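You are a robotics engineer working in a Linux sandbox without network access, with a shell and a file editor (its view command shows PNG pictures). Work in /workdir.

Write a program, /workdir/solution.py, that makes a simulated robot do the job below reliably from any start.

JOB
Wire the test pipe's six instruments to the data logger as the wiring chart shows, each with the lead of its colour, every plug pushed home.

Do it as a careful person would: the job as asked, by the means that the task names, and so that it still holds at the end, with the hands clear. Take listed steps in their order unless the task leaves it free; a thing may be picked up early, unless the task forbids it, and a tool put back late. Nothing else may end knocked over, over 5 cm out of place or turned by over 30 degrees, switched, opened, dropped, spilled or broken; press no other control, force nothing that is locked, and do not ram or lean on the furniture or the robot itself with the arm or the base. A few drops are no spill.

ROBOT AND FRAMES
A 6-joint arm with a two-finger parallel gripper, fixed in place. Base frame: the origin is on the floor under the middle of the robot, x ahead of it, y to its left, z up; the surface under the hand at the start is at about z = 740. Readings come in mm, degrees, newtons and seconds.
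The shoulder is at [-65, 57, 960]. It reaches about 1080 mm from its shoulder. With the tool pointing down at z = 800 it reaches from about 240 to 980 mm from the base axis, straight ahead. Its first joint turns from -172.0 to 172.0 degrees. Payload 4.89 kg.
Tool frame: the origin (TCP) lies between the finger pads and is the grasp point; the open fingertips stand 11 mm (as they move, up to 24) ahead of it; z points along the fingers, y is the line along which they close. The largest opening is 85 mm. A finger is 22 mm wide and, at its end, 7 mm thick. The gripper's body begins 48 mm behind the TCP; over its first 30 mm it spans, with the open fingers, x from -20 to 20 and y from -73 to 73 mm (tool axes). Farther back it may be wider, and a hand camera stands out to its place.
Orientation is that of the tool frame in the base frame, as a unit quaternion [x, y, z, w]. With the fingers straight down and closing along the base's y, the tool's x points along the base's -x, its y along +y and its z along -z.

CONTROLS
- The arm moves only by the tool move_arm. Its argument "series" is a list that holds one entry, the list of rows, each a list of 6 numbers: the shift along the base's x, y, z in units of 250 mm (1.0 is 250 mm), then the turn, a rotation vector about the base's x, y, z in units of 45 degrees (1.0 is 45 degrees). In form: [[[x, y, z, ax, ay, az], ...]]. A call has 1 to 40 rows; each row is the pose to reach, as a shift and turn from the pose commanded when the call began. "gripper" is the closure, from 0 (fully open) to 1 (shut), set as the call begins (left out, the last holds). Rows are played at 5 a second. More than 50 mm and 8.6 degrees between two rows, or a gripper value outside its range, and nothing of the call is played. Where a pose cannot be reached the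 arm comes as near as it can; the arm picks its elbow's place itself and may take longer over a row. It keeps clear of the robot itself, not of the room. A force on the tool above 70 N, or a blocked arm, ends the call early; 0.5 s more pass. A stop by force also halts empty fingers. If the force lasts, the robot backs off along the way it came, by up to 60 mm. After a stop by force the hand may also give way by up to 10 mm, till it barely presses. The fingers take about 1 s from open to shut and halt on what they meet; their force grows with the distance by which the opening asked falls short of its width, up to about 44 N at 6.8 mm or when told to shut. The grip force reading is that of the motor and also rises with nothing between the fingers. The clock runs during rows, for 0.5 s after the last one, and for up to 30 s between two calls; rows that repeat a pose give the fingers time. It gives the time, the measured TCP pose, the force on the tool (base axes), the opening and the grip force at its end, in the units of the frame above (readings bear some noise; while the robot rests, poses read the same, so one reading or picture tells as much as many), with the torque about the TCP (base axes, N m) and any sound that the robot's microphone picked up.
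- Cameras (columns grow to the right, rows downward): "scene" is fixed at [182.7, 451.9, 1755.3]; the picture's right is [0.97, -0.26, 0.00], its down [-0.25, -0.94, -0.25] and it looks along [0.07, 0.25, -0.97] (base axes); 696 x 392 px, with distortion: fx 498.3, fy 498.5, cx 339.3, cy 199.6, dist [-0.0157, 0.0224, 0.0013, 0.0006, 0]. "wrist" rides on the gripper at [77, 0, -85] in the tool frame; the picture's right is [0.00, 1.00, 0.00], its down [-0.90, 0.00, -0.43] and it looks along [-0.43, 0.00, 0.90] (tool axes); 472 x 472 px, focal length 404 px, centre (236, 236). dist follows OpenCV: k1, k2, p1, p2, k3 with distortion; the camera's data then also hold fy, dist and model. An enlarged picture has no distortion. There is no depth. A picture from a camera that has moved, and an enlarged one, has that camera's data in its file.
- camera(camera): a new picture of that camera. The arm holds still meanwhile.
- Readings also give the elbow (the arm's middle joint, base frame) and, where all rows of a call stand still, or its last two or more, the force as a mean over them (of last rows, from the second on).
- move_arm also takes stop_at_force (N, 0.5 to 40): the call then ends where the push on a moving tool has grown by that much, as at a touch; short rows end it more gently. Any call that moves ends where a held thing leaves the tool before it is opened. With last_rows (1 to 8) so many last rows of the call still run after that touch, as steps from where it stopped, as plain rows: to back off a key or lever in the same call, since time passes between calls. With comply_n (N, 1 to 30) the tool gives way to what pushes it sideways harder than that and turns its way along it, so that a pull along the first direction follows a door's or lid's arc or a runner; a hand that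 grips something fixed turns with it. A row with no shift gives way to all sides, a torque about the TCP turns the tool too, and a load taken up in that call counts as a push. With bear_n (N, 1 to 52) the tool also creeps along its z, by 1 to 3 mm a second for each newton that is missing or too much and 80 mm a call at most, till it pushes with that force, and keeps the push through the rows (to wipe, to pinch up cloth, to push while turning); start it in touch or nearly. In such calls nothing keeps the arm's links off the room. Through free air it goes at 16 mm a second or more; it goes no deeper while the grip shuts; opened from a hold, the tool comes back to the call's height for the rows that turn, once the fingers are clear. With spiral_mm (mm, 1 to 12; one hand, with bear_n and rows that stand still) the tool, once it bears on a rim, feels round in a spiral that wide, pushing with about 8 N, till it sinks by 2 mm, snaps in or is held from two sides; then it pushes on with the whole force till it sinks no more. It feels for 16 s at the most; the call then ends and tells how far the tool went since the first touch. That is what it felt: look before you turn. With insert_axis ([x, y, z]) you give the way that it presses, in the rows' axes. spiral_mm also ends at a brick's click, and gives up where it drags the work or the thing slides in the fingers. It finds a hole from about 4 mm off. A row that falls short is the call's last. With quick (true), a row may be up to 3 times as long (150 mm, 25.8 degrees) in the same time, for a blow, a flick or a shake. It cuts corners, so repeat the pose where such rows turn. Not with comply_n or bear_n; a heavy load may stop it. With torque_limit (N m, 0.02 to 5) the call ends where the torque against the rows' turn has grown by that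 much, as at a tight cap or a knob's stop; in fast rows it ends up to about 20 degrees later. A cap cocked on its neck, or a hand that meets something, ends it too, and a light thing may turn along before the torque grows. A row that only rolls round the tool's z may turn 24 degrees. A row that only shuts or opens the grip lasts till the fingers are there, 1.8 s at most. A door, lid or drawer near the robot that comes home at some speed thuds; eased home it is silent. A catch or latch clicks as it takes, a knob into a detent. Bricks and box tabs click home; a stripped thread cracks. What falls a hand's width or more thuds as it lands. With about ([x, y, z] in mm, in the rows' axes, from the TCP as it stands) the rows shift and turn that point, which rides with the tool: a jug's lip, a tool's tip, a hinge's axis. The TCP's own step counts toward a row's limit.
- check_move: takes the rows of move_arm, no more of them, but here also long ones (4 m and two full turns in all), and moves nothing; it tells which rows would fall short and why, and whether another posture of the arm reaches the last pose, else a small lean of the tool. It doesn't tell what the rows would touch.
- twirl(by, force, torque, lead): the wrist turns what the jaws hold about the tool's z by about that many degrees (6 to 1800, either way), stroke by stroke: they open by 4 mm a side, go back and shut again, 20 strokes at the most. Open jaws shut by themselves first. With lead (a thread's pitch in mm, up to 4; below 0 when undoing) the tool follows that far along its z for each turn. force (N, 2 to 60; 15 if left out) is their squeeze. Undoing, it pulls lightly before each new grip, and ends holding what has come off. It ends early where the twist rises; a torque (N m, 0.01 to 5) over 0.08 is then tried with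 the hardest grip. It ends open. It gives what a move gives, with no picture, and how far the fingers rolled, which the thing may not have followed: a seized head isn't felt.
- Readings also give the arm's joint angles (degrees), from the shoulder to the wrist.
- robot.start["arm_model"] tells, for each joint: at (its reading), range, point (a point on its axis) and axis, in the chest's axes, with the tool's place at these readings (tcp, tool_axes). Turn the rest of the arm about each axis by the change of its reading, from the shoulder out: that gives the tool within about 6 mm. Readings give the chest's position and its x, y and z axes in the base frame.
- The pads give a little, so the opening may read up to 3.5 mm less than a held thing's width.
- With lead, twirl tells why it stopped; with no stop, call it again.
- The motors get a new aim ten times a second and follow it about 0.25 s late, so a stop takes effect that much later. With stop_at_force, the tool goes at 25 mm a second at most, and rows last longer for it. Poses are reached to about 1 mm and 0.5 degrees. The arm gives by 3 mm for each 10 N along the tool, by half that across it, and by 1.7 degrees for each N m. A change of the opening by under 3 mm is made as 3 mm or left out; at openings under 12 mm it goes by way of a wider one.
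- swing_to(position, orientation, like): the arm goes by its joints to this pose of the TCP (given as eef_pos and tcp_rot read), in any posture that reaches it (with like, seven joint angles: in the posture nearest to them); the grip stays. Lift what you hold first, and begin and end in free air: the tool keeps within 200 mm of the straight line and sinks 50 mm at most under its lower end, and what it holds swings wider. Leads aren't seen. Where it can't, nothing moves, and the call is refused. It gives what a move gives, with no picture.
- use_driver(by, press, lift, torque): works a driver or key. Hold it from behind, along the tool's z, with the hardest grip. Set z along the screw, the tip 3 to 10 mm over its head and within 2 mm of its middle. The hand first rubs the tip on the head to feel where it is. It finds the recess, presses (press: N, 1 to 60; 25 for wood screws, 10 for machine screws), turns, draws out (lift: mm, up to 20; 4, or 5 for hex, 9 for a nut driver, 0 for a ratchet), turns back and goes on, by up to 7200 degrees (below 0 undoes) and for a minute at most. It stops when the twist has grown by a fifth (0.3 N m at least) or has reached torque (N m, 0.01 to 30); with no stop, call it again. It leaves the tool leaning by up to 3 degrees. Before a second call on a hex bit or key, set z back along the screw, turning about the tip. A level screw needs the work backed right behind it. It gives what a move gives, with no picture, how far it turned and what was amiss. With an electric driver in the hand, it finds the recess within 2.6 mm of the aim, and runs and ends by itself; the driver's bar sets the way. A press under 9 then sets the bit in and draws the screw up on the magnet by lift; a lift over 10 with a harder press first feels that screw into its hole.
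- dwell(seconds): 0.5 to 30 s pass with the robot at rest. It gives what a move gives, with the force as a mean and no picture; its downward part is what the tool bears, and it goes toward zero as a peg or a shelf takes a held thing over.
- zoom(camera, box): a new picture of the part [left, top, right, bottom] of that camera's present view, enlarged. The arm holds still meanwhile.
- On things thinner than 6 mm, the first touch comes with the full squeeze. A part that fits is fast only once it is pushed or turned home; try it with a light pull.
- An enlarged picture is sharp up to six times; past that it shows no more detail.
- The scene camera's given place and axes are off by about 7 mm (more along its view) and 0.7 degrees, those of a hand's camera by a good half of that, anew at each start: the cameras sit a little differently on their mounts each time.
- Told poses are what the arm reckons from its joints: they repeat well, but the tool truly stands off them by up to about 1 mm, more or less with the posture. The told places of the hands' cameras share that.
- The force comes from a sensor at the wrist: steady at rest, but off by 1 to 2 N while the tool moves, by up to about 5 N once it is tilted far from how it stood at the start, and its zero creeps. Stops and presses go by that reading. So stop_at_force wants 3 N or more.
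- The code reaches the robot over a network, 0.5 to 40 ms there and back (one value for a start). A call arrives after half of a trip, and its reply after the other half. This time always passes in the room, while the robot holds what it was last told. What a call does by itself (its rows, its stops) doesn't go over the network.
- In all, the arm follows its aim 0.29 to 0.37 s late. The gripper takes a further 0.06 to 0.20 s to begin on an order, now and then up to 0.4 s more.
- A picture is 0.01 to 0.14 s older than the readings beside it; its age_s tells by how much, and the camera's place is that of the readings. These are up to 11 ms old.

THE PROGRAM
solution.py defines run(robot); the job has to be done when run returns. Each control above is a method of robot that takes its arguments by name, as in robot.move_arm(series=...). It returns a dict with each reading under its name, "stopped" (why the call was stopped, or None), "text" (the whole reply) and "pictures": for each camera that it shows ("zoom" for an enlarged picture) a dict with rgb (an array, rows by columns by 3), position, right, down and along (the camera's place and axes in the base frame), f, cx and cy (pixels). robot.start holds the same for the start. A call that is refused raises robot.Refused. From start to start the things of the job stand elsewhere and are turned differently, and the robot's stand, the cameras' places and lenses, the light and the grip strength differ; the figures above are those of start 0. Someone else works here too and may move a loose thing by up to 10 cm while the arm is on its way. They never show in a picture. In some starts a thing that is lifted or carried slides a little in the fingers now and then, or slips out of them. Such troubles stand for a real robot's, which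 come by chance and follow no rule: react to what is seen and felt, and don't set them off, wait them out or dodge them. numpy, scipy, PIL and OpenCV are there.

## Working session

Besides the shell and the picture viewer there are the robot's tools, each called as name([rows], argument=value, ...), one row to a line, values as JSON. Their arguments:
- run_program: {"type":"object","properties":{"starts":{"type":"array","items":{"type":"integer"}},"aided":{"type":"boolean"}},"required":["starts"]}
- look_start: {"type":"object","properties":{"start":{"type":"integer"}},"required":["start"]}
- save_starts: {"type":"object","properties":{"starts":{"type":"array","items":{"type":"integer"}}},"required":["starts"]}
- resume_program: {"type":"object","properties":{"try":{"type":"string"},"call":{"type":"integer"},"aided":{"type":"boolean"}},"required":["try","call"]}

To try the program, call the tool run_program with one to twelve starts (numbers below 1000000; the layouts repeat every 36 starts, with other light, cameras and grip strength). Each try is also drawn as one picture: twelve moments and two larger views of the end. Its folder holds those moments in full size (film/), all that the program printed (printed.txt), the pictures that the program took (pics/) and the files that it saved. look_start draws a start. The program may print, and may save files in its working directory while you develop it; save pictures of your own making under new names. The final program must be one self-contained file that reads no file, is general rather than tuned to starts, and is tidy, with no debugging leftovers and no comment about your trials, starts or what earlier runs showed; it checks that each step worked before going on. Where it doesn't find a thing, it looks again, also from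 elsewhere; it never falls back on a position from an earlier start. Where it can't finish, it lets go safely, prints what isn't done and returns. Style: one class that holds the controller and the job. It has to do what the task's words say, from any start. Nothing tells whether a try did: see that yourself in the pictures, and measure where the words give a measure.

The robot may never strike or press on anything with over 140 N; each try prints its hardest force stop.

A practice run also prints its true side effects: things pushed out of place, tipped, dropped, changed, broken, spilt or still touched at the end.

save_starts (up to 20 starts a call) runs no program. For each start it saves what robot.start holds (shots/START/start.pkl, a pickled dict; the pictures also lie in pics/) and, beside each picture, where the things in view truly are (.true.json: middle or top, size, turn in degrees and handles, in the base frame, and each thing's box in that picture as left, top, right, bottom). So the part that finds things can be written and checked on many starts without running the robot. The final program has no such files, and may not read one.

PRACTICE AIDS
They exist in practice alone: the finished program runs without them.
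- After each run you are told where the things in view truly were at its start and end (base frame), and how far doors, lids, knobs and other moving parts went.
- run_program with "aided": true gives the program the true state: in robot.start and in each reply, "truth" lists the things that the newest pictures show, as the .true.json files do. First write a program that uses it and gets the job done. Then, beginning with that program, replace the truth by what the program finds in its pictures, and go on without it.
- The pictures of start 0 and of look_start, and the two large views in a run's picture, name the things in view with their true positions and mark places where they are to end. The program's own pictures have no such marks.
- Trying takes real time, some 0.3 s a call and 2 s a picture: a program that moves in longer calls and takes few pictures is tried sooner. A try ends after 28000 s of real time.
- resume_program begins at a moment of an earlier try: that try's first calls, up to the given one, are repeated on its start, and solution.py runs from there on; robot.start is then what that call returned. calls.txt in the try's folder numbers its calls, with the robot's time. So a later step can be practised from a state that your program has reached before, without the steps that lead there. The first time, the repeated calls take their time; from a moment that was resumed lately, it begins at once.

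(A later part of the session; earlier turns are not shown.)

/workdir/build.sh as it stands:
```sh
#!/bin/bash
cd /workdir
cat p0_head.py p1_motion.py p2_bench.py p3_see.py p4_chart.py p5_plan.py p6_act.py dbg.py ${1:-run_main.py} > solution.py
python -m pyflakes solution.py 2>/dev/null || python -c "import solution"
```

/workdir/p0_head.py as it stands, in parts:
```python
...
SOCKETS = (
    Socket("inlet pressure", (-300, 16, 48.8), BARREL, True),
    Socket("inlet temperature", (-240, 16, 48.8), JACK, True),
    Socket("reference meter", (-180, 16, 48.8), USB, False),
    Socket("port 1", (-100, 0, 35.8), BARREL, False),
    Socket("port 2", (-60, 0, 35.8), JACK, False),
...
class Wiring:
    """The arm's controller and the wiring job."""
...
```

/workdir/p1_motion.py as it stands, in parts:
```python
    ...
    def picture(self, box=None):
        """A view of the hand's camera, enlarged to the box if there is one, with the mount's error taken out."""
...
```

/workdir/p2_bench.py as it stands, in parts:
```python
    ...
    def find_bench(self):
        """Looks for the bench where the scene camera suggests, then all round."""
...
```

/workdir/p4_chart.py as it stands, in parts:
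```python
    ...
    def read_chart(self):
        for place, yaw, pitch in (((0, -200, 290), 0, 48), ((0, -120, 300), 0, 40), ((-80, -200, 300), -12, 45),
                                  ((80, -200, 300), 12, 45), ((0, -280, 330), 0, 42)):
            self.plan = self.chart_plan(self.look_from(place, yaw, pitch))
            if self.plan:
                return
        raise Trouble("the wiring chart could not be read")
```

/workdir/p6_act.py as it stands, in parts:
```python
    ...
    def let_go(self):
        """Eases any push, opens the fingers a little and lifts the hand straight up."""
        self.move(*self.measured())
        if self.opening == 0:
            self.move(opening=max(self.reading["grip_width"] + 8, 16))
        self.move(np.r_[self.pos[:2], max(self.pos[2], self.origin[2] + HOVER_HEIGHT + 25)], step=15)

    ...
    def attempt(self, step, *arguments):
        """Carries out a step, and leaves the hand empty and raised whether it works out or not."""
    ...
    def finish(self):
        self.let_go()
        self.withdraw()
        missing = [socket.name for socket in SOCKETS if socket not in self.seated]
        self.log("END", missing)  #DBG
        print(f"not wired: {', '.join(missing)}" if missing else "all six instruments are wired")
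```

```bash
cd /workdir && cat p6_act.py
```

```text
    # ---------------------------------------------------------------- taking and putting down

    def hover(self, point, yaw, pitch):
        """Brings the half-open fingers over a point of the bench; returns the view from there."""
        rot = self.attitude(yaw, pitch)
        tip = np.r_[point[:2], self.origin[2] + HOVER_HEIGHT]
        self.travel(*self.within_reach(tip - FINGER_REACH * rot[:, 2], rot), HOVER_HEIGHT + 60, opening=40)
        self.settle()
        return self.picture()

    def inspect(self, plug, pitch):
        """Looks at a plug from beside and from straight over it; returns its pose and the two views."""
        yaw = self.yaw_of(plug.rot[:, 0])
        flat = self.axes @ self.turn(UP, yaw + 90)
        outward = (plug.pos - self.arm_base) * [1, 1, 0]
        side = np.copysign(60, flat[:, 1] @ outward * (550 - np.linalg.norm(outward)))
        place = self.to_bench(plug.pos + flat @ [10 - pitch * 1.5, side, 0])
        views = [self.look_from((*place[:2], 135), yaw, pitch, 40)]
        near = [other for other in self.find_plugs(views[0], plug.colour) if self.overlap(plug, other)
                and other.rot[:, 0] @ plug.rot[:, 0] > 0.8]
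        plug = self.fit_plug(views, near[0] if near else plug, LYING_FLAT)
        if plug.score > 0.3:
            views.append(self.hover(plug.pos, yaw, pitch))
            free, plug = self.fit_plug(views, plug, LYING_ANYHOW), self.fit_plug(views, plug, LYING_FLAT)
            self.log("inspect", plug.colour, self.to_bench(free.pos).round(1), Rotation.from_matrix(self.axes.T @ free.rot).as_euler("ZYX", degrees=True).round(1), round(free.score, 2), round(plug.score, 2))  #DBG
            if free.score > plug.score + (0 if abs(free.rot[2, 0]) > 0.1 else 0.1):
                plug = free
        if plug.score <= 0.3:
            raise Trouble(f"the {plug.colour} plug is not where it was seen")
        return plug, views

    def grasp(self, grip):
        """Goes down on a grip and shuts the fingers, which must then stand as far apart as it expects."""
        self.move(grip.pos + UP * (self.pos[2] - grip.pos[2]), grip.rot, opening=grip.opening, hold=2)
        if self.move(grip.pos, step=5, hold=1, stop_at_force=6) and self.pos[2] > grip.pos[2] + 3:
            raise Trouble("the fingers met something on the way down")
        force = self.force().round(1)  #DBG
        self.move(opening=0)
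        self.log("grasp", self.to_bench(self.measured()[0]).round(1), round(grip.cost, 2), force, self.force().round(1), self.reading["grip_width"], self.reading["finger_force"])  #DBG
        if not grip.shut[0] < self.reading["grip_width"] < grip.shut[1]:
            raise Trouble("the fingers did not shut on what they were meant to")

    def take_plug(self, plug, grip):
        """Grips a plug; returns its pose in the tool's frame."""
        self.tried.append(plug.pos)
        self.grasp(grip)
        if OPENINGS_ON_PLUG[0] < self.reading["grip_width"] < self.kind(plug.colour).width - 1.2:
            self.twisted.add(plug.colour)
            raise Trouble(f"the {plug.colour} plug lies on its side")
        held = self.in_hand(plug)
        return held._replace(pos=held.pos * [1, 0, 1])

    def take_cord(self, plug, point, yaw):
        """Finds a plug's cord near a point, from straight over it, and grips it there."""
        self.tried.append(point)
        view = self.hover(point, yaw, 0)
        frames = [(aside, skew) for aside in range(-12, 13) for skew in range(-20, 21, 5)]
        strips = [point + self.grid(np.arange(-9, 10, 3.0), aside + np.array([-1.5, 0, 1.5]))
                  @ (self.axes @ self.turn(UP, yaw + skew + 90)).T for aside, skew in frames]
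        cover = self.seen([view], (plug.colour,), np.array(strips)).mean(1)
        best = (cover - np.abs(frames) @ [0.01, 0.001]).argmax()
        grip = self.grip_on([view], plug, strips[best].mean(0), yaw + frames[best][1], 0, CORD_WIDTH)
        if cover[best] < 0.5 or grip.cost == np.inf:
            raise Trouble(f"the {plug.colour} cord is not where it was seen")
        self.grasp(grip)

    def let_go(self):
        """Eases any push, opens the fingers a little and lifts the hand straight up."""
        self.move(*self.measured())
        if self.opening == 0:
            self.move(opening=max(self.reading["grip_width"] + 8, 16))
        self.move(np.r_[self.pos[:2], max(self.pos[2], self.origin[2] + HOVER_HEIGHT + 25)], step=15)

    def put_down(self, plug, held):
        """Lays the held plug on a clear spot of the table, drawing it backward as it comes down."""
        x, y, _ = self.to_bench(self.in_room(held).pos)
        spots = self.to_base(self.grid(x + np.arange(-120, 121, 20), np.arange(-260, -79, 20), BODY_HEIGHT / 2))
        spot = self.to_bench(min(spots, key=lambda spot: self.crowding(plug, spot, self.axes[:, 1])
                                 + np.linalg.norm(self.to_bench(spot)[:2] - (x, y)) / 400
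                                 + max(70 - self.slack(held.colour, spot, CORD_LENGTH), 0) / 10))
        self.log("put down", spot.round())  #DBG
        away = self.pos + self.axes[:, 1] * min(-55 - y, 0)
        over, rot = self.tool_pose(held, (spot[0], min(spot[1] + 35, -55), CARRY_HEIGHT))
        self.follow([(away, self.rot), (np.r_[away[:2], over[2]], self.rot), (over, rot)], step=10, stop_at_force=12)
        low = self.origin[2] + FINGER_REACH * -self.rot[2, 2] + FINGER_WIDTH / 2 * abs(self.rot[2, 0]) + 1.5
        self.move(np.r_[self.pos[:2], low + 6], step=5, stop_at_force=6)
        self.move(self.pos - 35 * self.axes[:, 1], step=5, stop_at_force=6)
        self.move(np.r_[self.pos[:2], low], step=2, stop_at_force=4)
        self.move(opening=40)
        self.picture()  #DBG

    # ---------------------------------------------------------------- arranging the leads

    def cord_grips(self, plug, path, indices):
        """The ways to grip a cord at these points of its path: index, direction to the plug, yaw and cost."""
        others = np.concatenate([self.course(other) for other in self.other_colours(plug.colour)])
        shared = (cdist(self.to_bench(path)[:, :2], others[:, :2]) < 10).any(1)
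        for k in indices:
            if k + 2 < len(path):
                ahead = (path[k - 2] - path[k + 2]) * [1, 1, 0]
                yaw = (self.yaw_of(ahead) + 90) % 180 - 90
                cost = self.grip_on(self.overview, plug, path[k], yaw, 0, CORD_WIDTH).cost + 2 * shared[k]
                if cost < np.inf:
                    yield k, ahead / np.linalg.norm(ahead), yaw, cost

    def crossing(self, colours, start, end):
        """How much of these leads lies across the fingers' way from one point of the table to another."""
        frame = self.axes @ self.turn(UP, self.yaw_of(end - start) + 90)
        lane = start + self.grid(np.arange(0, np.linalg.norm(end - start) + 16, 2.0), np.arange(-14, 15, 4.0)) @ frame.T
        across = self.seen(self.overview, colours, lane).reshape(8, -1).mean(0) if colours else np.zeros(1)
        return ndimage.uniform_filter1d(across, 8).max()

    def draw_back(self, colour, x):
        """Takes a loose lead by the middle of its cord and draws it to its place, far from the sockets."""
        self.drawings[colour] += 1
        options, middle = [], round((CORD_LENGTH / 2 + BODY_LENGTH / 2 + SLEEVE_LENGTH) / CORD_STEP)
        end = self.to_base((x, SPARE_LEADS_END, FINGER_REACH + 17))
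        wired, above = tuple(other for other in self.plan if not self.open_sockets(other)), tuple(self.lying_on(colour))
        for plug in self.plugs_of(colour):
            path, _ = self.trace(plug)
            for k, _, yaw, cost in self.cord_grips(plug, path, range(middle - 14, middle + 15)):
                if (plug.pos - path[k]) @ self.axes[:, 1] > 0 and self.crossing(wired, path[k], end) < 0.05:
                    cost += abs(k - middle) / 12 + min(20 * self.crossing(above, path[k], end), 4)
                    options.append((cost, len(options), plug, path[k], yaw))
        if not options:
            raise Trouble(f"the {colour} cord can't be taken near its middle")
        cost, _, plug, point, yaw = min(options)
        self.log("draw", colour, round(cost, 2), self.to_bench(point).round(), round(yaw), round(x))  #DBG
        self.take_cord(plug, point, yaw)
        end, rot = self.within_reach(end, self.attitude(np.copysign(90, yaw)))
        self.follow([(np.r_[self.pos[:2], end[2]], self.rot), (end, rot)], step=10, stop_at_force=8)
        self.log("drawn", self.to_bench(self.pos).round(), self.force().round(1), self.reading["grip_width"])  #DBG

    def lead_in_the_way(self):
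        """The unwired lead to draw back next, lest wired ones come to lie on it, and its place in the row.

        One that lies under another waits as long as some lead can be wired without hindrance.
        """
        places = {colour: self.course(colour) for colour in self.plan if self.plugs_of(colour)}
        near = [colour for colour in places
                if places[colour][:, 1].max() > WIRED_LEADS_END and self.drawings[colour] < 3]
        self.log("places", " ".join(f"{p.colour[0]}({self.to_bench(p.pos)[0]:.0f},{self.to_bench(p.pos)[1]:.0f},{self.yaw_of(p.rot[:,0]):.0f}|{p.score:.2f})" for p in self.loose), {c[0]: [k[0] for k in self.lying_on(c)] for c in places if self.lying_on(c)})  #DBG
        if not near or any(len(self.open_sockets(colour)) == 1 for colour in self.plan):
            return None
        colour = min(near, key=lambda colour: 2 * self.drawings[colour] + sum(self.lying_on(colour).values())
                     + places[colour][:, 1].mean() / 300)
        if self.lying_on(colour) and not all(map(self.hindrance, places)):
            return None
        row = sorted(places, key=lambda colour: places[colour][:, 0].mean())
        steps = LEAD_SPACING * np.arange(len(row))
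        first = isotonic_regression([places[colour][:, 0].mean() for colour in row] - steps).x
        return colour, (np.clip(first, -SPARE_LEADS_SIDE, SPARE_LEADS_SIDE - steps[-1]) + steps)[row.index(colour)]

    def winding(self, plug, socket):
        """For a started lead: its seated sleeve's end, the side (1: left) of its open socket, and how far the free
        plug has to turn to face the sockets if the cord is to come out without a loop."""
        mate = next(other for other in self.plan[plug.colour] if other is not socket)
        root = self.to_base(mate.place) - self.axes[:, 1] * (BODY_LENGTH + SLEEVE_LENGTH)
        side = np.sign(mate.place[0] - socket.place[0])
        bearing = side * self.yaw_of(plug.pos - root) % 360
        usual = bearing + np.clip(bearing - 180, -60, 60) * 1.5
        return root, side, usual + (side * self.yaw_of(plug.rot[:, 0]) - usual + 180) % 360 - 180

    def lay_out(self, views, plug, socket):
        """Swings the free plug of a started lead round its seated mate, so that the cord lies open and untwisted."""
        self.twisted.discard(plug.colour)
        self.tried.append(plug.pos)
        root, side, winding = self.winding(plug, socket)

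        def place(bearing, radius):
            return np.r_[root[:2], plug.pos[2]] + self.axes @ self.turn(UP, side * bearing) @ [0, radius, 0]

        end = min(((bearing, radius) for bearing in range(120, 156, 5) for radius in (280, 300, 320)),
                  key=lambda end: self.crowding(plug, place(*end), place(end[0] - 15, 1) - place(0, 0)))
        spin, shoulder = side * (end[0] - 15 - winding), self.shoulder_yaw(plug.pos, self.attitude())
        yaw = min(side * winding + 180 * np.arange(-3, 4), key=lambda yaw: 9 * max(abs(yaw - shoulder) - WRIST_ROLL, 0)
                  + abs(yaw + spin / 2 - shoulder))
        grip = self.grip_on(views, plug, plug.pos - 2 * plug.rot[:, 0], yaw, 0, self.kind(plug.colour).width)
        self.log("lay out", plug.colour, round(winding), end, round(spin), round(yaw), round(grip.cost, 2))  #DBG
        if grip.cost > 2:
            return self.free(views, plug)
        angle = side * (end[0] - side * self.yaw_of(plug.pos - root) % 360)
        self.swing(plug, grip, root, (angle, end[1]), (yaw, spin), 22)

    def unhook(self, plug, other, pivot):
        """Lifts a plug across the lead that its own is hooked into, and lays it between that lead's plugs."""
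        self.unhookings[frozenset((plug.colour, other))] += 1
        plug, views = self.inspect(plug, 0)
        mouth = (np.mean([end.pos for end in self.plugs_of(other)], 0) - pivot) * [1, 1, 0]
        ahead, length = mouth / np.linalg.norm(mouth), np.linalg.norm((plug.pos - pivot)[:2])
        radius = min(length + np.arange(-45, 16, 15),
                     key=lambda radius: self.crowding(plug, pivot + radius * ahead, ahead) + abs(radius - length) / 150)
        yaw = self.yaw_of(plug.rot[:, 0])
        angle, spin = ((self.yaw_of(ahead) - start + 180) % 360 - 180 for start in (self.yaw_of(plug.pos - pivot), yaw))
        grip = self.pinch(views, plug)
        self.log("unhook", plug.colour, other, self.to_bench(pivot).round(), round(angle), round(length), round(radius), round(spin), round(grip.cost, 2))  #DBG
        if grip.cost > 1.5:
            return self.tug(plug.colour, plug)
        self.swing(plug, grip, pivot, (angle, radius), (self.tool_yaw(grip.pos, grip.rot), spin), CARRY_HEIGHT)
        self.unhookings[frozenset((plug.colour, other))] += 1

    def swing(self, plug, grip, pivot, end, yaws, height):
        """Takes a plug, carries it at a height round a pivot by an angle to a radius, and lays it down there.

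        The yaws are the one that the tool starts with and how far it turns on the way.
        """
        self.grasp(grip)
        arm = (plug.pos - pivot) * [1, 1, 0]
        growth, poses = end[1] / np.linalg.norm(arm) - 1, []
        for share in np.linspace(0, 1, 9):
            pos = self.pos - arm + self.turn(UP, share * end[0]) @ arm * (1 + share ** 0.4 * growth)
            shoulder = self.shoulder_yaw(pos, grip.rot)
            yaw = np.clip(yaws[0] + share * yaws[1], shoulder - WRIST_ROLL, shoulder + WRIST_ROLL)
            poses.append(self.within_reach(pos + height * UP, self.attitude(yaw)))
        self.follow(poses, step=15, stop_at_force=8)
        self.picture()  #DBG
        self.move(np.r_[self.pos[:2], grip.pos[2]], step=4, stop_at_force=4)
        self.picture()  #DBG
        self.move(opening=self.reading["grip_width"] + 10)

    def free(self, views, plug):
        """Moves a hemmed-in plug into the open by whatever part of it can be pinched, or else by its cord."""
        grip = self.pinch(views, plug)
        self.log("free", plug.colour, round(grip.cost, 2), ((grip.pos - plug.pos) @ plug.rot).round(1), round(self.covering(views, plug), 2))  #DBG
        if grip.cost > 1.5 or self.covering(views, plug) > 0.03:
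            return self.tug(plug.colour, plug)
        self.put_down(plug, self.take_plug(plug, grip))

    def tug(self, colour, plug):
        """Draws a plug that can't be taken where it lies, or can't be made out, into the open by its cord."""
        if plug is None:
            mates = self.seated_plugs_of(colour)
            if not mates:
                raise Trouble(f"the {colour} lead is not in sight")
            path = self.trace(mates[0])[0][::-1]
            plug = Plug(colour, path[0], np.eye(3), 0.0)
        else:
            path, _ = self.trace(plug)
        options = []
        for k, ahead, yaw, cost in self.cord_grips(plug, path, range(6, 40)):
            for swing in range(-60, 61, 20):
                for steps in (8, 12, 17):
                    drawn = np.outer(np.arange(steps + 1) * CORD_STEP, self.turn(UP, swing) @ ahead)
                    way = np.r_[path[:k], path[k] - drawn]
                    pointing = (way[steps] - way[steps + 4]) * [1, 1, 0]
                    spot = self.crowding(plug, way[steps], pointing / np.linalg.norm(pointing))
                    taut = max(25 - self.slack(colour, way[-1], CORD_LENGTH - (k - 4) * CORD_STEP), 0) / 10
                    risk = taut + 15 * self.crossing(self.other_colours(colour), path[k], way[-1])
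                    roll = yaw + swing - self.shoulder_yaw(way[-1], self.attitude())
                    if abs(roll) < WRIST_ROLL and SPARE_LEADS_END + 40 < self.to_bench(way[-1])[1] < -60:
                        effort = k / 30 + abs(swing) / 200 + steps / 100
                        options.append((cost + spot + risk + effort, k, yaw, swing, tuple(way[-1] - path[k])))
        if not options:
            raise Trouble(f"the {colour} cord can't be taken anywhere")
        cost, k, yaw, swing, pull = min(options)
        self.log("tug", colour, round(cost, 2), k, self.to_bench(path[k]).round(), round(yaw), swing, (np.array(pull) @ self.axes).round())  #DBG
        self.take_cord(plug, path[k], yaw)
        self.follow([(self.pos + 6 * UP, self.rot), (self.pos + 6 * UP + pull, self.turn(UP, swing) @ self.rot)],
                    step=5, stop_at_force=8)
        self.log("tugged", self.force().round(1), self.reading["grip_width"])  #DBG
        self.picture()  #DBG

    # ---------------------------------------------------------------- plugging in

    def in_hand(self, plug):
        """A plug's pose in the tool's frame, given that the pads square it."""
        pos, rot = self.measured()
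        ahead = plug.rot[:, 0] @ rot * [1, 0, 1]
        ahead /= np.linalg.norm(ahead)
        across = np.array([0, np.sign(plug.rot[:, 1] @ rot[:, 1]), 0])
        return plug._replace(pos=(plug.pos - pos) @ rot, rot=np.array([ahead, across, np.cross(ahead, across)]).T)

    def in_room(self, held):
        pos, rot = self.measured()
        return held._replace(pos=pos + rot @ held.pos, rot=rot @ held.rot)

    def look_at_held(self, held):
        """Measures how the plug sits in the fingers now."""
        view, expected = self.picture(HELD_PLUG_BOX), self.in_room(held)
        plug = self.fit_plug([view], expected, HELD_AS_TAKEN, (4.0, 2.0, 1.0))
        free = self.fit_plug([view], expected, HELD_ANYHOW, (6.0, 3.0, 1.5, 1.0))
        for q in (plug, free): self.log("held", ((q.pos - expected.pos) @ q.rot).round(2), Rotation.from_matrix(expected.rot.T @ q.rot).as_rotvec(degrees=True).round(1), round(q.score, 2))  #DBG
        if np.linalg.norm(plug.pos - expected.pos) > 2.5 or free.score > plug.score + 0.15:
            plug = free
        held = self.in_hand(plug)
        jut = BODY_LENGTH / 2 + (held.pos - (-FINGER_WIDTH / 2, 0, FINGER_REACH)) @ held.rot[:, 0]
        self.log("jut", round(jut, 1))  #DBG
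        if plug.score < 0.4 or jut < 1.2 or not -8 < np.degrees(np.arcsin(held.rot[2, 0])) < 38:
            raise Trouble(f"the {held.colour} plug sits badly in the fingers")
        return held

    def tool_pose(self, held, place):
        """The tool pose that puts the held plug at this place of the bench, level and facing the sockets."""
        rot = self.axes @ self.turn(UP, 90) @ held.rot.T
        return self.to_base(place) - rot @ held.pos, rot

    def before_socket(self, held, socket, gap, aside=(0, 0)):
        """The tool pose that leaves this gap between the plug's body and the socket's face."""
        return self.tool_pose(held, np.add(socket.place, (aside[0], -BODY_LENGTH / 2 - gap, aside[1])))

    def offset(self, held, socket):
        """The gap between the held plug's body and the socket's face, and how far it stands aside and above."""
        x, y, z = self.to_bench(self.in_room(held).pos) - socket.place
        return -y - BODY_LENGTH / 2, (x, z)

    def carry(self, held, socket, backward):
        """Draws the held plug back this far, lifts it over the others and brings it just before its socket."""
        plug = self.in_room(held)
        drawn = 2 * UP - backward * plug.rot[:, 0] * [1, 1, 0]
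        _, y, z = self.to_bench(plug.pos + drawn)
        lifted = self.pos + drawn + UP * (CARRY_HEIGHT - z)
        arrival, rot = self.before_socket(held, socket, socket.kind.pin + 7)
        poses = [(self.pos + 2 * UP, self.rot), (self.pos + drawn, self.rot), (lifted, self.rot),
                 (lifted + self.axes[:, 1] * min(-55 - y, 0), self.rot),
                 self.tool_pose(held, (socket.place[0], -55, CARRY_HEIGHT)),
                 (arrival + UP * (CARRY_HEIGHT - socket.place[2]), rot), (arrival, rot)]
        stopped = self.follow(poses, step=15, stop_at_force=9)
        if stopped or self.reading["grip_width"] < self.kind(held.colour).width - 3.5:
            raise Trouble(f"the {held.colour} plug did not arrive ({stopped})")
        self.settle()

    def enter(self, held, socket, aside):
        """Feeds the pin to the socket; returns whether it went in."""
        pin = socket.kind.pin
        if self.move(*self.before_socket(held, socket, pin + 3, aside), step=5):
            raise Trouble(f"the {held.colour} plug can't be brought before {socket.name}")
        self.settle()
        self.move(*self.before_socket(held, socket, pin + 2, aside))
        self.move(*self.before_socket(held, socket, pin - 6, aside), step=2, hold=2)
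        self.log("enter", aside, round(pin - self.offset(held, socket)[0], 1), np.round(self.offset(held, socket)[1], 1), (self.force() @ self.axes).round(1))  #DBG
        return self.offset(held, socket)[0] < pin - 2.6

    def push_home(self, held, socket):
        """Pushes the entered plug on, yielding sideways, till it snaps in or the force is used up."""
        snaps = self.sounds.count("snap")
        for beyond in (2, 5, 8, 11, 14):
            stopped = self.move(*self.before_socket(held, socket, -beyond, self.offset(held, socket)[1]),
                                step=2, hold=2, stop_at_force=HARDEST_PUSH)
            self.log("push", beyond, round(self.offset(held, socket)[0], 1), np.round(self.offset(held, socket)[1], 1), (self.force() @ self.axes).round(1), self.reading.get("heard"))  #DBG
            snapped, push = self.sounds.count("snap") > snaps, -self.force() @ self.axes[:, 1]
            if stopped or push > (SEATING_PUSH if snapped else HARDEST_PUSH):
                break
        return snapped

    def plug_in(self, held, socket):
        """Feels for the socket's mouth, allowing for a plug that has tipped in the fingers, and pushes it home."""
        entered = False
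        for tip, aside in ((0, (0, 0)), (0, (0, 2)), (7, (0, 0)), (0, (0, -2)), (-7, (0, 0)), (14, (0, 0)),
                           (0, (2.5, 0)), (0, (-2.5, 0))):
            guess = held._replace(rot=held.rot @ self.turn([0, -1, 0], tip))
            if (entered and any(aside)) or self.stretch(*self.before_socket(guess, socket, 0)) < -15:
                continue
            self.log("tip", tip) if tip else None  #DBG
            if self.enter(guess, socket, aside):
                entered = True
                if self.push_home(guess, socket):
                    return
            gap, _ = self.offset(guess, socket)
            self.move(self.measured()[0] - self.axes[:, 1] * (socket.kind.pin + 7 - gap), step=3)
            self.settle()
            held = self.look_at_held(held)
        raise Trouble(f"the {held.colour} plug does not go into {socket.name}")

    # ---------------------------------------------------------------- checking

    def look_at_seat(self, socket):
        """The plug in a socket (None if there is none) and how far it seems to stand out of it."""
        seat = self.seated_plug(socket)
        view = self.hover(seat.pos, 0, self.pitch_for(socket))
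        plug = max((self.fit_plug([view], seat._replace(pos=seat.pos - out * seat.rot[:, 0]), IN_SOCKET)
                    for out in (0, 4, 8)), key=lambda plug: plug.score)
        self.log("seat", socket.name, ((seat.pos - plug.pos) @ seat.rot).round(2), round(plug.score, 2))  #DBG
        return plug if plug.score > 0.35 else None, (seat.pos - plug.pos) @ seat.rot[:, 0]

    def check_seat(self, socket):
        """Keeps a socket among the wired ones only if its plug is home; one that has crept out is pushed in again."""
        gap_before = self.seated.pop(socket)
        plug, gap = self.look_at_seat(socket)
        if plug and gap > gap_before + 0.8:
            self.log("REPUSH", socket.name)  #DBG
            rot = self.attitude(0, self.pitch_for(socket))
            pos = plug.pos - 3 * plug.rot[:, 0] - (FINGER_REACH - 4) * rot[:, 2]
            grip = Grip(pos, rot, socket.kind.width + 8, OPENINGS_ON_PLUG, 0.0)
            self.push_home(self.take_plug(plug, grip), socket)
            self.let_go()
            plug, gap = self.look_at_seat(socket)
        if not plug or gap > 3.5:
            raise Trouble(f"{socket.name} has lost its plug")
        self.seated[socket] = gap

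    def check_seats(self):
        """Goes over all wired sockets; returns whether the job is done."""
        self.sounds = ""
        for socket in SOCKETS:
            if socket in self.seated:
                self.attempt(self.check_seat, socket)
        return len(self.seated) == len(SOCKETS) and "pop" not in self.sounds

    # ---------------------------------------------------------------- the job

    def attempt(self, step, *arguments):
        """Carries out a step, and leaves the hand empty and raised whether it works out or not."""
        try:
            step(*arguments)
            self.failures = 0
        except (Trouble, self.robot.Refused) as trouble:
            self.log("TROUBLE", trouble)  #DBG
            print(f"setback: {trouble}")
            self.failures += 1
        if self.opening == 0 or self.to_bench(self.pos)[2] < HOVER_HEIGHT:
            self.let_go()

    def wire_next(self):
        """Seats one more plug, or makes one easier to take."""
        self.survey()
        hook = self.hook()
        if hook:
            return self.unhook(*hook)
        lead = self.lead_in_the_way()
        if lead:
            return self.draw_back(*lead)
        colour, plug, socket = self.choose()
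        self.setbacks[colour] += 1
        if plug is None or self.setbacks[colour] % 4 == 0:
            return self.tug(colour, plug)
        plug, views = self.inspect(plug, self.pitch_for(socket))
        grip = self.plugging_grip(views, plug, socket)
        _, side, winding = self.winding(plug, socket)
        folded = abs(side * self.tool_yaw(grip.pos, grip.rot) - winding) > 90
        if len(self.open_sockets(colour)) == 1 and (folded or colour in self.twisted):
            return self.lay_out(views, plug, socket)
        if grip.cost > 0.8:
            self.log("blocked", grip.cost)  #DBG
            return self.free(views, plug)
        nose = plug.pos + self.grid(np.arange(4, 38, 2.0), np.arange(-10, 11, 2.0), 3) @ plug.rot.T
        covered = self.seen(views, tuple(HUES), nose, plug).mean() > 0.02
        held = self.take_plug(plug, grip)
        try:
            if self.reading["grip_width"] > socket.kind.width + 1.2:
                raise Trouble(f"the {colour} plug is not held squarely")
            self.carry(held, socket, 35 if covered else 0)
            held = self.look_at_held(held)
            self.fault("put_down", socket)  #DBG
            self.plug_in(held, socket)
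        except Trouble as trouble:
            self.log("TROUBLE (held)", trouble)  #DBG
            if self.reading["grip_width"] > CORD_WIDTH / 2:
                self.put_down(plug, held)
            raise
        self.log("SEATED", colour, socket.name, covered)  #DBG
        self.fault("pull", socket)  #DBG
        self.let_go()
        self.seated[socket] = 1.4
        self.check_seat(socket)
        self.setbacks[colour] = 0

    def work(self):
        try:
            self.find_bench()
            self.read_chart()
            for _ in range(ROUNDS):
                if self.failures >= SETBACKS_IN_A_ROW:
                    raise Trouble("no way forward is left")
                if len(self.seated) < len(SOCKETS) and "pop" not in self.sounds:
                    self.attempt(self.wire_next)
                elif self.check_seats():
                    break
        except (Trouble, self.robot.Refused) as trouble:
            print(f"stopped: {trouble}")
        self.finish()

    def finish(self):
        self.let_go()
        self.withdraw()
        missing = [socket.name for socket in SOCKETS if socket not in self.seated]
        self.log("END", missing)  #DBG
        print(f"not wired: {', '.join(missing)}" if missing else "all six instruments are wired")
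```

resume_program(try="040_start207", call=929)

```text
start 207: the program crashed; ended at 1393 s after 2 calls; force stops 0; side effects: none; picture: runs/041_start207/film.png
truly, at the start (base frame, mm): red lead middle [425.0, 526.0, 743.0]; red plug middle [536.0, 518.0, 746.0], turned -111.0 degrees; red plug middle [513.0, 459.0, 746.0], turned -111.0 degrees; yellow lead middle [492.0, 224.0, 744.0]; yellow plug middle [604.0, 224.0, 746.0], turned -106.0 degrees; yellow plug middle [587.0, 162.0, 746.0], turned -107.0 degrees; blue lead middle [466.0, 293.0, 744.0]; blue plug middle [570.0, 342.0, 746.0], turned -78.0 degrees; blue plug middle [573.0, 282.0, 746.0], turned -79.0 degrees; green lead middle [570.0, -103.0, 744.0]; green plug middle [684.0, -98.0, 747.0], turned -105.0 degrees; green plug middle [667.0, -160.0, 746.0], turned -105.0 degrees; orange lead middle [581.0, 234.0, 744.0]; orange plug middle [687.0, 263.0, 746.0], turned -92.0 degrees; orange plug middle [687.0, 200.0, 746.0], turned -92.0 degrees; white lead middle [566.0, -58.0, 744.0]
truly, at the end (base frame, mm): red lead middle [629.0, 414.0, 765.0]; red plug middle [730.0, 510.0, 789.0], turned -90.0 degrees; red plug middle [715.0, 310.0, 775.0], turned -90.0 degrees; yellow lead middle [628.0, 364.0, 762.0]; yellow plug middle [733.0, 450.0, 789.0], turned -90.0 degrees; yellow plug middle [718.0, 270.0, 776.0], turned -90.0 degrees; blue lead middle [630.0, 294.0, 765.0]; blue plug middle [732.0, 390.0, 789.0], turned -90.0 degrees; blue plug middle [717.0, 191.0, 776.0], turned -90.0 degrees; green lead middle [353.0, 42.0, 743.0]; green plug middle [465.0, 15.0, 746.0], turned -121.0 degrees; green plug middle [425.0, -42.0, 746.0], turned -121.0 degrees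; orange lead middle [628.0, 56.0, 763.0]; orange plug middle [715.0, 150.0, 777.0], turned -90.0 degrees; orange plug middle [731.0, -30.0, 789.0], turned -90.0 degrees; white lead middle [361.0, 47.0, 744.0]
Traceback (most recent call last):
  File "solution.py", line 1512, in run
    w.let_go(); w.find_bench(); w.read_chart()
                ~~~~~~~~~~~~^^
  File "solution.py", line 481, in find_bench
    scene = self.view_of(self.robot.start["pictures"]["scene"])
                         ~~~~~~~~~~~~~~~~~~~~~~~~~~~~^^^^^^^^^
KeyError: 'scene'
```

```bash
cd /workdir && cat run_resume.py callof.sh dbg.py && tail -30 runs/040_start207/calls.txt && grep -n "def find_bench" -A40 p2_bench.py
```

```text
def run(robot):
    import pickle
    run, n, rounds = open("/workdir/resume.txt").read().split()
    v = pickle.load(open(f"/workdir/runs/{run}/views/{int(n):03d}.pkl", "rb"))
    w = Wiring(robot)
    w.origin, w.axes, w.mount = v["bench"]
    K = SOCKETS
    w.plan = {'red': (K[0], K[3]), 'yellow': (K[1], K[4]), 'blue': (K[2], K[6]), 'green': (K[5], K[9]), 'orange': (K[7], K[10]), 'white': (K[8], K[11])}
    w.gains, w.seated = v["state"][0], {K[i]: c for i, c in v["state"][1]}
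    w.opening = robot.start["grip_width"]
    for _ in range(int(rounds)):
        if len(w.seated) < len(SOCKETS) and "pop" not in w.sounds:
            w.attempt(w.wire_next)
        elif w.check_seats():
            break
    w.survey()
    print(len(w.seated))
#!/bin/bash
grep -E "camera|zoom" /workdir/runs/$1/calls.txt | sed -n "$2p"
    def log(self, *a):  #DBG
        print(f"[{self.reading['time']:.0f} v{getattr(self, 'nviews', 0)}]", *a, file=open("log.txt", "a"))  #DBG
    def keep(self, view):  #DBG
        import pickle, os  #DBG
        self.nviews = getattr(self, "nviews", 0) + 1  #DBG
        os.makedirs("views", exist_ok=True)  #DBG
        v = {k: x for k, x in view.items() if k != "told"}  #DBG
        v["rgb"] = cv2.imencode(".png", view["rgb"].astype(np.uint8))[1]  #DBG
        v["bench"] = (self.origin, self.axes, self.mount)  #DBG
        v["state"] = (self.gains, [(SOCKETS.index(s), c) for s, c in self.seated.items()])  #DBG
        v["toldpose"] = (view["told"]["pos"], view["told"]["axes"])  #DBG
        pickle.dump(v, open(f"views/{self.nviews:03d}.pkl", "wb"))  #DBG
    FAULTS = {}  #DBG
    def fault(self, what, socket):  #DBG
        done = self.__dict__.setdefault("faults", set())  #DBG
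        how = self.FAULTS.get((what, socket.name))  #DBG
        if how and (what, socket) not in done:  #DBG
            done.add((what, socket))  #DBG
            self.log("FAULT", what, socket.name, how)  #DBG
            if what == "put_down":  #DBG
                raise Trouble("test")  #DBG
            self.move(*self.measured())  #DBG
            self.move(self.pos - how * self.axes[:, 1], step=1, hold=2)  #DBG
            self.log("pulled", (self.force() @ self.axes).round(1))  #DBG
900 1353.0 s move_arm
901 1353.9 s move_arm
902 1355.6 s move_arm
903 1358.0 s move_arm
904 1359.0 s dwell
905 1359.0 s camera
906 1361.1 s move_arm
907 1362.1 s dwell
908 1362.1 s camera
909 1364.2 s move_arm
910 1365.2 s dwell
911 1365.3 s camera
912 1369.5 s move_arm
913 1370.5 s dwell
914 1370.5 s camera
915 1372.2 s move_arm
916 1373.2 s dwell
917 1373.2 s camera
918 1375.4 s move_arm
919 1376.4 s dwell
920 1376.4 s camera
921 1377.8 s move_arm
922 1381.7 s move_arm
923 1382.7 s move_arm
924 1384.3 s move_arm
925 1385.2 s move_arm
926 1386.2 s move_arm
927 1387.5 s move_arm
928 1390.2 s swing_to
929 1391.2 s dwell
156:    def find_bench(self):
157-        """Looks for the bench where the scene camera suggests, then all round."""
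158-        scene = self.view_of(self.robot.start["pictures"]["scene"])
159-        bearing = np.degrees(np.arctan2(self.pos[1], self.pos[0]))
160-        post = np.r_[self.pos[:2] * min(1.0, 500 / np.hypot(*self.pos[:2])), TABLE_Z + 470]
161-        aims = [np.array(pose[:2]) for score, pose in self.bench_guesses(scene) if score > 0.6][:2]
162-        aims += [self.turn(UP, bearing + swing)[:2, 0] * 800 for swing in (0, 25, -25, 50, -50)]
163-        for aim in aims:
164-            try:
165-                return self.spot_bench(post, aim)
166-            except Trouble as trouble:
167-                print(f"setback: {trouble}")
168-        raise Trouble("the data logger was not found")
```

```bash
cd /workdir && cat > run_late.py <<'E'


def run(robot):
    w = Wiring(robot)
    robot.start["pictures"] = robot.camera(camera="scene")["pictures"]
    w.let_go(); w.find_bench(); w.read_chart()
    for c in ("red", "yellow", "blue", "orange"):
        for s in w.plan[c]: w.seated[s] = 1.4
    for c in w.plan: w.drawings[c] = 1
    for _ in range(10):
        if len(w.seated) < 12: w.attempt(w.wire_next)
    w.finish()
E
./build.sh run_late.py
```

```text
(no output)
```

resume_program(try="040_start207", call=929)

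```text
start 207: the program crashed; ended at 1483 s after 71 calls; force stops 0; side effects: none; picture: runs/042_start207/film.png
truly, at the start (base frame, mm): red lead middle [425.0, 526.0, 743.0]; red plug middle [536.0, 518.0, 746.0], turned -111.0 degrees; red plug middle [513.0, 459.0, 746.0], turned -111.0 degrees; yellow lead middle [492.0, 224.0, 744.0]; yellow plug middle [604.0, 224.0, 746.0], turned -106.0 degrees; yellow plug middle [587.0, 162.0, 746.0], turned -107.0 degrees; blue lead middle [466.0, 293.0, 744.0]; blue plug middle [570.0, 342.0, 746.0], turned -78.0 degrees; blue plug middle [573.0, 282.0, 746.0], turned -79.0 degrees; green lead middle [570.0, -103.0, 744.0]; green plug middle [684.0, -98.0, 747.0], turned -105.0 degrees; green plug middle [667.0, -160.0, 746.0], turned -105.0 degrees; orange lead middle [581.0, 234.0, 744.0]; orange plug middle [687.0, 263.0, 746.0], turned -92.0 degrees; orange plug middle [687.0, 200.0, 746.0], turned -92.0 degrees; white lead middle [566.0, -58.0, 744.0]
truly, at the end (base frame, mm): red lead middle [629.0, 414.0, 765.0]; red plug middle [730.0, 510.0, 789.0], turned -90.0 degrees; red plug middle [715.0, 310.0, 775.0], turned -90.0 degrees; yellow lead middle [628.0, 364.0, 762.0]; yellow plug middle [733.0, 450.0, 789.0], turned -90.0 degrees; yellow plug middle [718.0, 270.0, 776.0], turned -90.0 degrees; blue lead middle [630.0, 294.0, 765.0]; blue plug middle [732.0, 390.0, 789.0], turned -90.0 degrees; blue plug middle [717.0, 191.0, 776.0], turned -90.0 degrees; green lead middle [353.0, 42.0, 743.0]; green plug middle [465.0, 15.0, 746.0], turned -121.0 degrees; green plug middle [425.0, -42.0, 746.0], turned -121.0 degrees; orange lead middle [628.0, 56.0, 763.0]; orange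 plug middle [715.0, 150.0, 777.0], turned -90.0 degrees; orange plug middle [731.0, -30.0, 789.0], turned -90.0 degrees; white lead middle [361.0, 47.0, 744.0]
setback: the sockets are not where the bench seemed to be
setback: the data logger is not in this view
setback: the data logger is not in this view
setback: the sockets are not where the bench seemed to be
setback: the data logger is not in this view
setback: the data logger is not in this view
setback: the data logger is not in this view
Traceback (most recent call last):
  File "solution.py", line 1513, in run
    w.let_go(); w.find_bench(); w.read_chart()
                ~~~~~~~~~~~~^^
  File "solution.py", line 491, in find_bench
    raise Trouble("the data logger was not found")
<run_path>.Trouble: the data logger was not found
```

```bash
cd /workdir && cat > run_bench.py <<'E'


def run(robot):
    w = Wiring(robot)
    w.find_bench(); w.read_chart(); w.picture()
E
./build.sh run_bench.py
```

```text
(no output)
```

run_program(starts=[207])

```text
start 207: the program ran to its end; ended at 31 s after 28 calls; force stops 0; side effects: none; picture: runs/043_start207/film.png
truly, at the start (base frame, mm): red lead middle [425.0, 526.0, 743.0]; red plug middle [536.0, 518.0, 746.0], turned -111.0 degrees; red plug middle [513.0, 459.0, 746.0], turned -111.0 degrees; yellow lead middle [492.0, 224.0, 744.0]; yellow plug middle [604.0, 224.0, 746.0], turned -106.0 degrees; yellow plug middle [587.0, 162.0, 746.0], turned -107.0 degrees; blue lead middle [466.0, 293.0, 744.0]; blue plug middle [570.0, 342.0, 746.0], turned -78.0 degrees; blue plug middle [573.0, 282.0, 746.0], turned -79.0 degrees; green lead middle [570.0, -103.0, 744.0]; green plug middle [684.0, -98.0, 747.0], turned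 -105.0 degrees; green plug middle [667.0, -160.0, 746.0], turned -105.0 degrees; orange lead middle [581.0, 234.0, 744.0]; orange plug middle [687.0, 263.0, 746.0], turned -92.0 degrees; orange plug middle [687.0, 200.0, 746.0], turned -92.0 degrees; white lead middle [566.0, -58.0, 744.0]
truly, at the end (base frame, mm): red lead middle [425.0, 526.0, 743.0]; red plug middle [536.0, 518.0, 746.0], turned -111.0 degrees; red plug middle [513.0, 459.0, 746.0], turned -111.0 degrees; yellow lead middle [492.0, 224.0, 744.0]; yellow plug middle [604.0, 224.0, 746.0], turned -106.0 degrees; yellow plug middle [587.0, 162.0, 746.0], turned -107.0 degrees; blue lead middle [466.0, 293.0, 744.0]; blue plug middle [570.0, 342.0, 746.0], turned -78.0 degrees; blue plug middle [573.0, 282.0, 746.0], turned -79.0 degrees; green lead middle [570.0, -103.0, 744.0]; green plug middle [684.0, -98.0, 747.0], turned -105.0 degrees; green plug middle [667.0, -160.0, 746.0], turned -105.0 degrees; orange lead middle [581.0, 234.0, 744.0]; orange plug middle [687.0, 263.0, 746.0], turned -92.0 degrees; orange plug middle [687.0, 200.0, 746.0], turned -92.0 degrees; white lead middle [566.0, -58.0, 744.0]
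```

```bash
cd /workdir && ls runs/043_start207/views && cat > run_late.py <<'E'


def run(robot):
    import pickle, glob
    v = pickle.load(open(sorted(glob.glob("/workdir/runs/043_start207/views/*.pkl"))[-1], "rb"))
    w = Wiring(robot)
    w.origin, w.axes, w.mount = v["bench"]
    K = SOCKETS
    w.plan = {'red': (K[0], K[3]), 'yellow': (K[1], K[4]), 'blue': (K[2], K[6]), 'green': (K[5], K[9]), 'orange': (K[7], K[10]), 'white': (K[8], K[11])}
    w.gains = v["state"][0]
    w.let_go()
    for c in ("red", "yellow", "blue", "orange"):
        for s in w.plan[c]: w.seated[s] = 1.4
    for c in w.plan: w.drawings[c] = 1
    for _ in range(12):
        if len(w.seated) < 12: w.attempt(w.wire_next)
    w.finish()
E
./build.sh run_late.py
```

```text
001.pkl
002.pkl
003.pkl
004.pkl
005.pkl
006.pkl
007.pkl
008.pkl
009.pkl
010.pkl
```

resume_program(try="040_start207", call=929)

```text
start 207: the program ran to its end; ended at 1724 s after 208 calls; force stops 0; side effects: none; picture: runs/044_start207/film.png
truly, at the start (base frame, mm): red lead middle [425.0, 526.0, 743.0]; red plug middle [536.0, 518.0, 746.0], turned -111.0 degrees; red plug middle [513.0, 459.0, 746.0], turned -111.0 degrees; yellow lead middle [492.0, 224.0, 744.0]; yellow plug middle [604.0, 224.0, 746.0], turned -106.0 degrees; yellow plug middle [587.0, 162.0, 746.0], turned -107.0 degrees; blue lead middle [466.0, 293.0, 744.0]; blue plug middle [570.0, 342.0, 746.0], turned -78.0 degrees; blue plug middle [573.0, 282.0, 746.0], turned -79.0 degrees; green lead middle [570.0, -103.0, 744.0]; green plug middle [684.0, -98.0, 747.0], turned -105.0 degrees; green plug middle [667.0, -160.0, 746.0], turned -105.0 degrees; orange lead middle [581.0, 234.0, 744.0]; orange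 plug middle [687.0, 263.0, 746.0], turned -92.0 degrees; orange plug middle [687.0, 200.0, 746.0], turned -92.0 degrees; white lead middle [566.0, -58.0, 744.0]
truly, at the end (base frame, mm): red lead middle [629.0, 414.0, 765.0]; red plug middle [730.0, 510.0, 789.0], turned -90.0 degrees; red plug middle [715.0, 310.0, 775.0], turned -90.0 degrees; yellow lead middle [628.0, 364.0, 762.0]; yellow plug middle [733.0, 450.0, 789.0], turned -90.0 degrees; yellow plug middle [718.0, 270.0, 776.0], turned -90.0 degrees; blue lead middle [630.0, 294.0, 765.0]; blue plug middle [732.0, 390.0, 789.0], turned -90.0 degrees; blue plug middle [717.0, 191.0, 776.0], turned -90.0 degrees; green lead middle [630.0, 127.0, 766.0]; green plug middle [717.0, 230.0, 776.0], turned -90.0 degrees; green plug middle [733.0, 30.0, 789.0], turned -90.0 degrees; orange lead middle [628.0, 56.0, 763.0]; orange plug middle [715.0, 150.0, 777.0], turned -90.0 degrees; orange plug middle [731.0, -30.0, 789.0], turned -90.0 degrees; white lead middle [630.0, 7.0, 765.0]
all six instruments are wired
```

```bash
cd /workdir && grep -v -E "held|jut|push|enter|seat " runs/044_start207/log.txt | cut -c1-220
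```

```text
[1403 v3] places g(194,-267,-32|0.98) g(250,-308,-33|0.97) w(178,-255,-25|0.99) w(242,-293,-26|0.98) {'g': ['w']}
[1403 v3] options w(178,-255,-25|0.99)>100:5.00 w(242,-293,-26|0.98)>300:5.06 g(194,-267,-32|0.98)>-20:6.72 g(250,-308,-33|0.97)>180:7.83
[1412 v5] inspect white [ 178.4 -254.     7.1] [65.  0.  1.] 1.0 1.0
[1412 v5] blocked inf
[1412 v5] free white 0.98 [-49.    3.   22.5] 0.0
[1419 v5] grasp [ 155.6 -296.8   29. ] 0.98 [ 0.3  0.1 -0.2] [ 0.4  0.  -0.1] 2.7 27.7
[1419 v5] put down [ 157. -240.    6.]
[1445 v9] places g(204,-269,-33|0.98) g(251,-309,-33|0.93) w(157,-242,-13|0.98) w(246,-287,-29|0.98) {'g': ['w']}
[1445 v9] options w(157,-242,-13|0.98)>100:4.71 g(204,-269,-33|0.98)>-20:5.14 w(246,-287,-29|0.98)>300:5.70 g(251,-309,-33|0.93)>180:7.31
[1454 v11] inspect white [ 158.2 -240.8    6.4] [78.2 -0.8  1.1] 1.0 1.0
[1461 v11] grasp [ 157.6 -244.2   26.9] 0.02 [ 0.7  0.1 -0.6] [ 0.5  0.  -0.5] 13.2 27.9
[1486 v12] SEATED white port 6 False
[1504 v16] places g(251,-308,-32|0.96) g(204,-268,-36|0.84) w(256,-276,-76|0.97) {'g': ['w']}
[1504 v16] options w(256,-276,-76|0.97)>300:1.00 g(204,-268,-36|0.84)>-20:8.59 g(251,-308,-32|0.96)>180:9.48
[1513 v18] inspect white [ 255.7 -275.7    8. ] [14.1  6.5  1.6] 1.0 0.82
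[1513 v18] blocked inf
[1513 v18] free white inf [17.7  0.6 20. ] 0.0
[1513 v18] tug white 0.87 15 [ 169. -275.    6.] 58 0 [-87.  54.   0.]
[1526 v19]   call: stopped in row 17: the force on the tool changed b None [ 0.1 -0.2 -0.1]
[1528 v19] grasp [ 169.6 -273.2   24.8] 0.4 [ 0.1 -0.2 -0.1] [ 0.1 -0.2 -0.1] 2.4 27.5
[1534 v19] tugged [ 0.6 -0.1 -1. ] 2.4
[1549 v23] places g(251,-309,-32|0.97) g(131,-245,-8|0.81) w(160,-262,-116|0.99) {'g': ['w']}
[1549 v23] options w(160,-262,-116|0.99)>300:0.71 g(251,-309,-32|0.97)>180:9.14 g(131,-245,-8|0.81)>-20:9.62
[1558 v25] inspect white [ 161.7 -261.2   10.1] [-26.9  12.8   2.6] 1.0 0.52
[1566 v25] grasp [ 161.7 -261.2   29.6] 0.02 [0.7 0.2 0.2] [0.6 0.1 0.2] 12.9 28.0
[1591 v26] SEATED white outlet temperature False
[1609 v30] places g(131,-245,-8|0.98) g(251,-309,-31|0.97) {}
[1609 v30] options g(131,-245,-8|0.98)>-20:4.01 g(251,-309,-31|0.97)>180:4.64
[1618 v32] inspect green [ 132.1 -243.8    5.9] [82.8  0.6 -0.2] 0.99 0.99
[1625 v32] grasp [ 131.7 -247.8   26.3] 0.02 [ 0.5  0.1 -0.4] [ 0.4  0.1 -0.4] 15.3 28.1
[1652 v33] SEATED green port 3 False
[1670 v37] places g(187,-257,-111|0.98) {}
[1670 v37] options g(187,-257,-111|0.98)>180:0.42
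[1679 v39] inspect green [ 187.9 -256.7    6.4] [-20.8   1.3  -0.1] 0.91 0.91
[1686 v39] grasp [ 184.5 -254.9   26.8] 0.42 [ 0.1  0.  -0.6] [-0.2  0.  -0.4] 15.3 27.8
[1711 v40] SEATED green test meter False
[1724 v41] END []
```

```bash
cd /workdir && sed -i 's/        self.move(opening=self.reading\["grip_width"\] + 10)/        self.move(opening=max(self.reading["grip_width"] + 10, 16))/' p6_act.py && grep -n "grip_width\"\] + 10" p6_act.py && ./build.sh && for f in p*.py; do cp $f old/${f%.py}_v8.py; done
```

```text
220:        self.move(opening=max(self.reading["grip_width"] + 10, 16))
```

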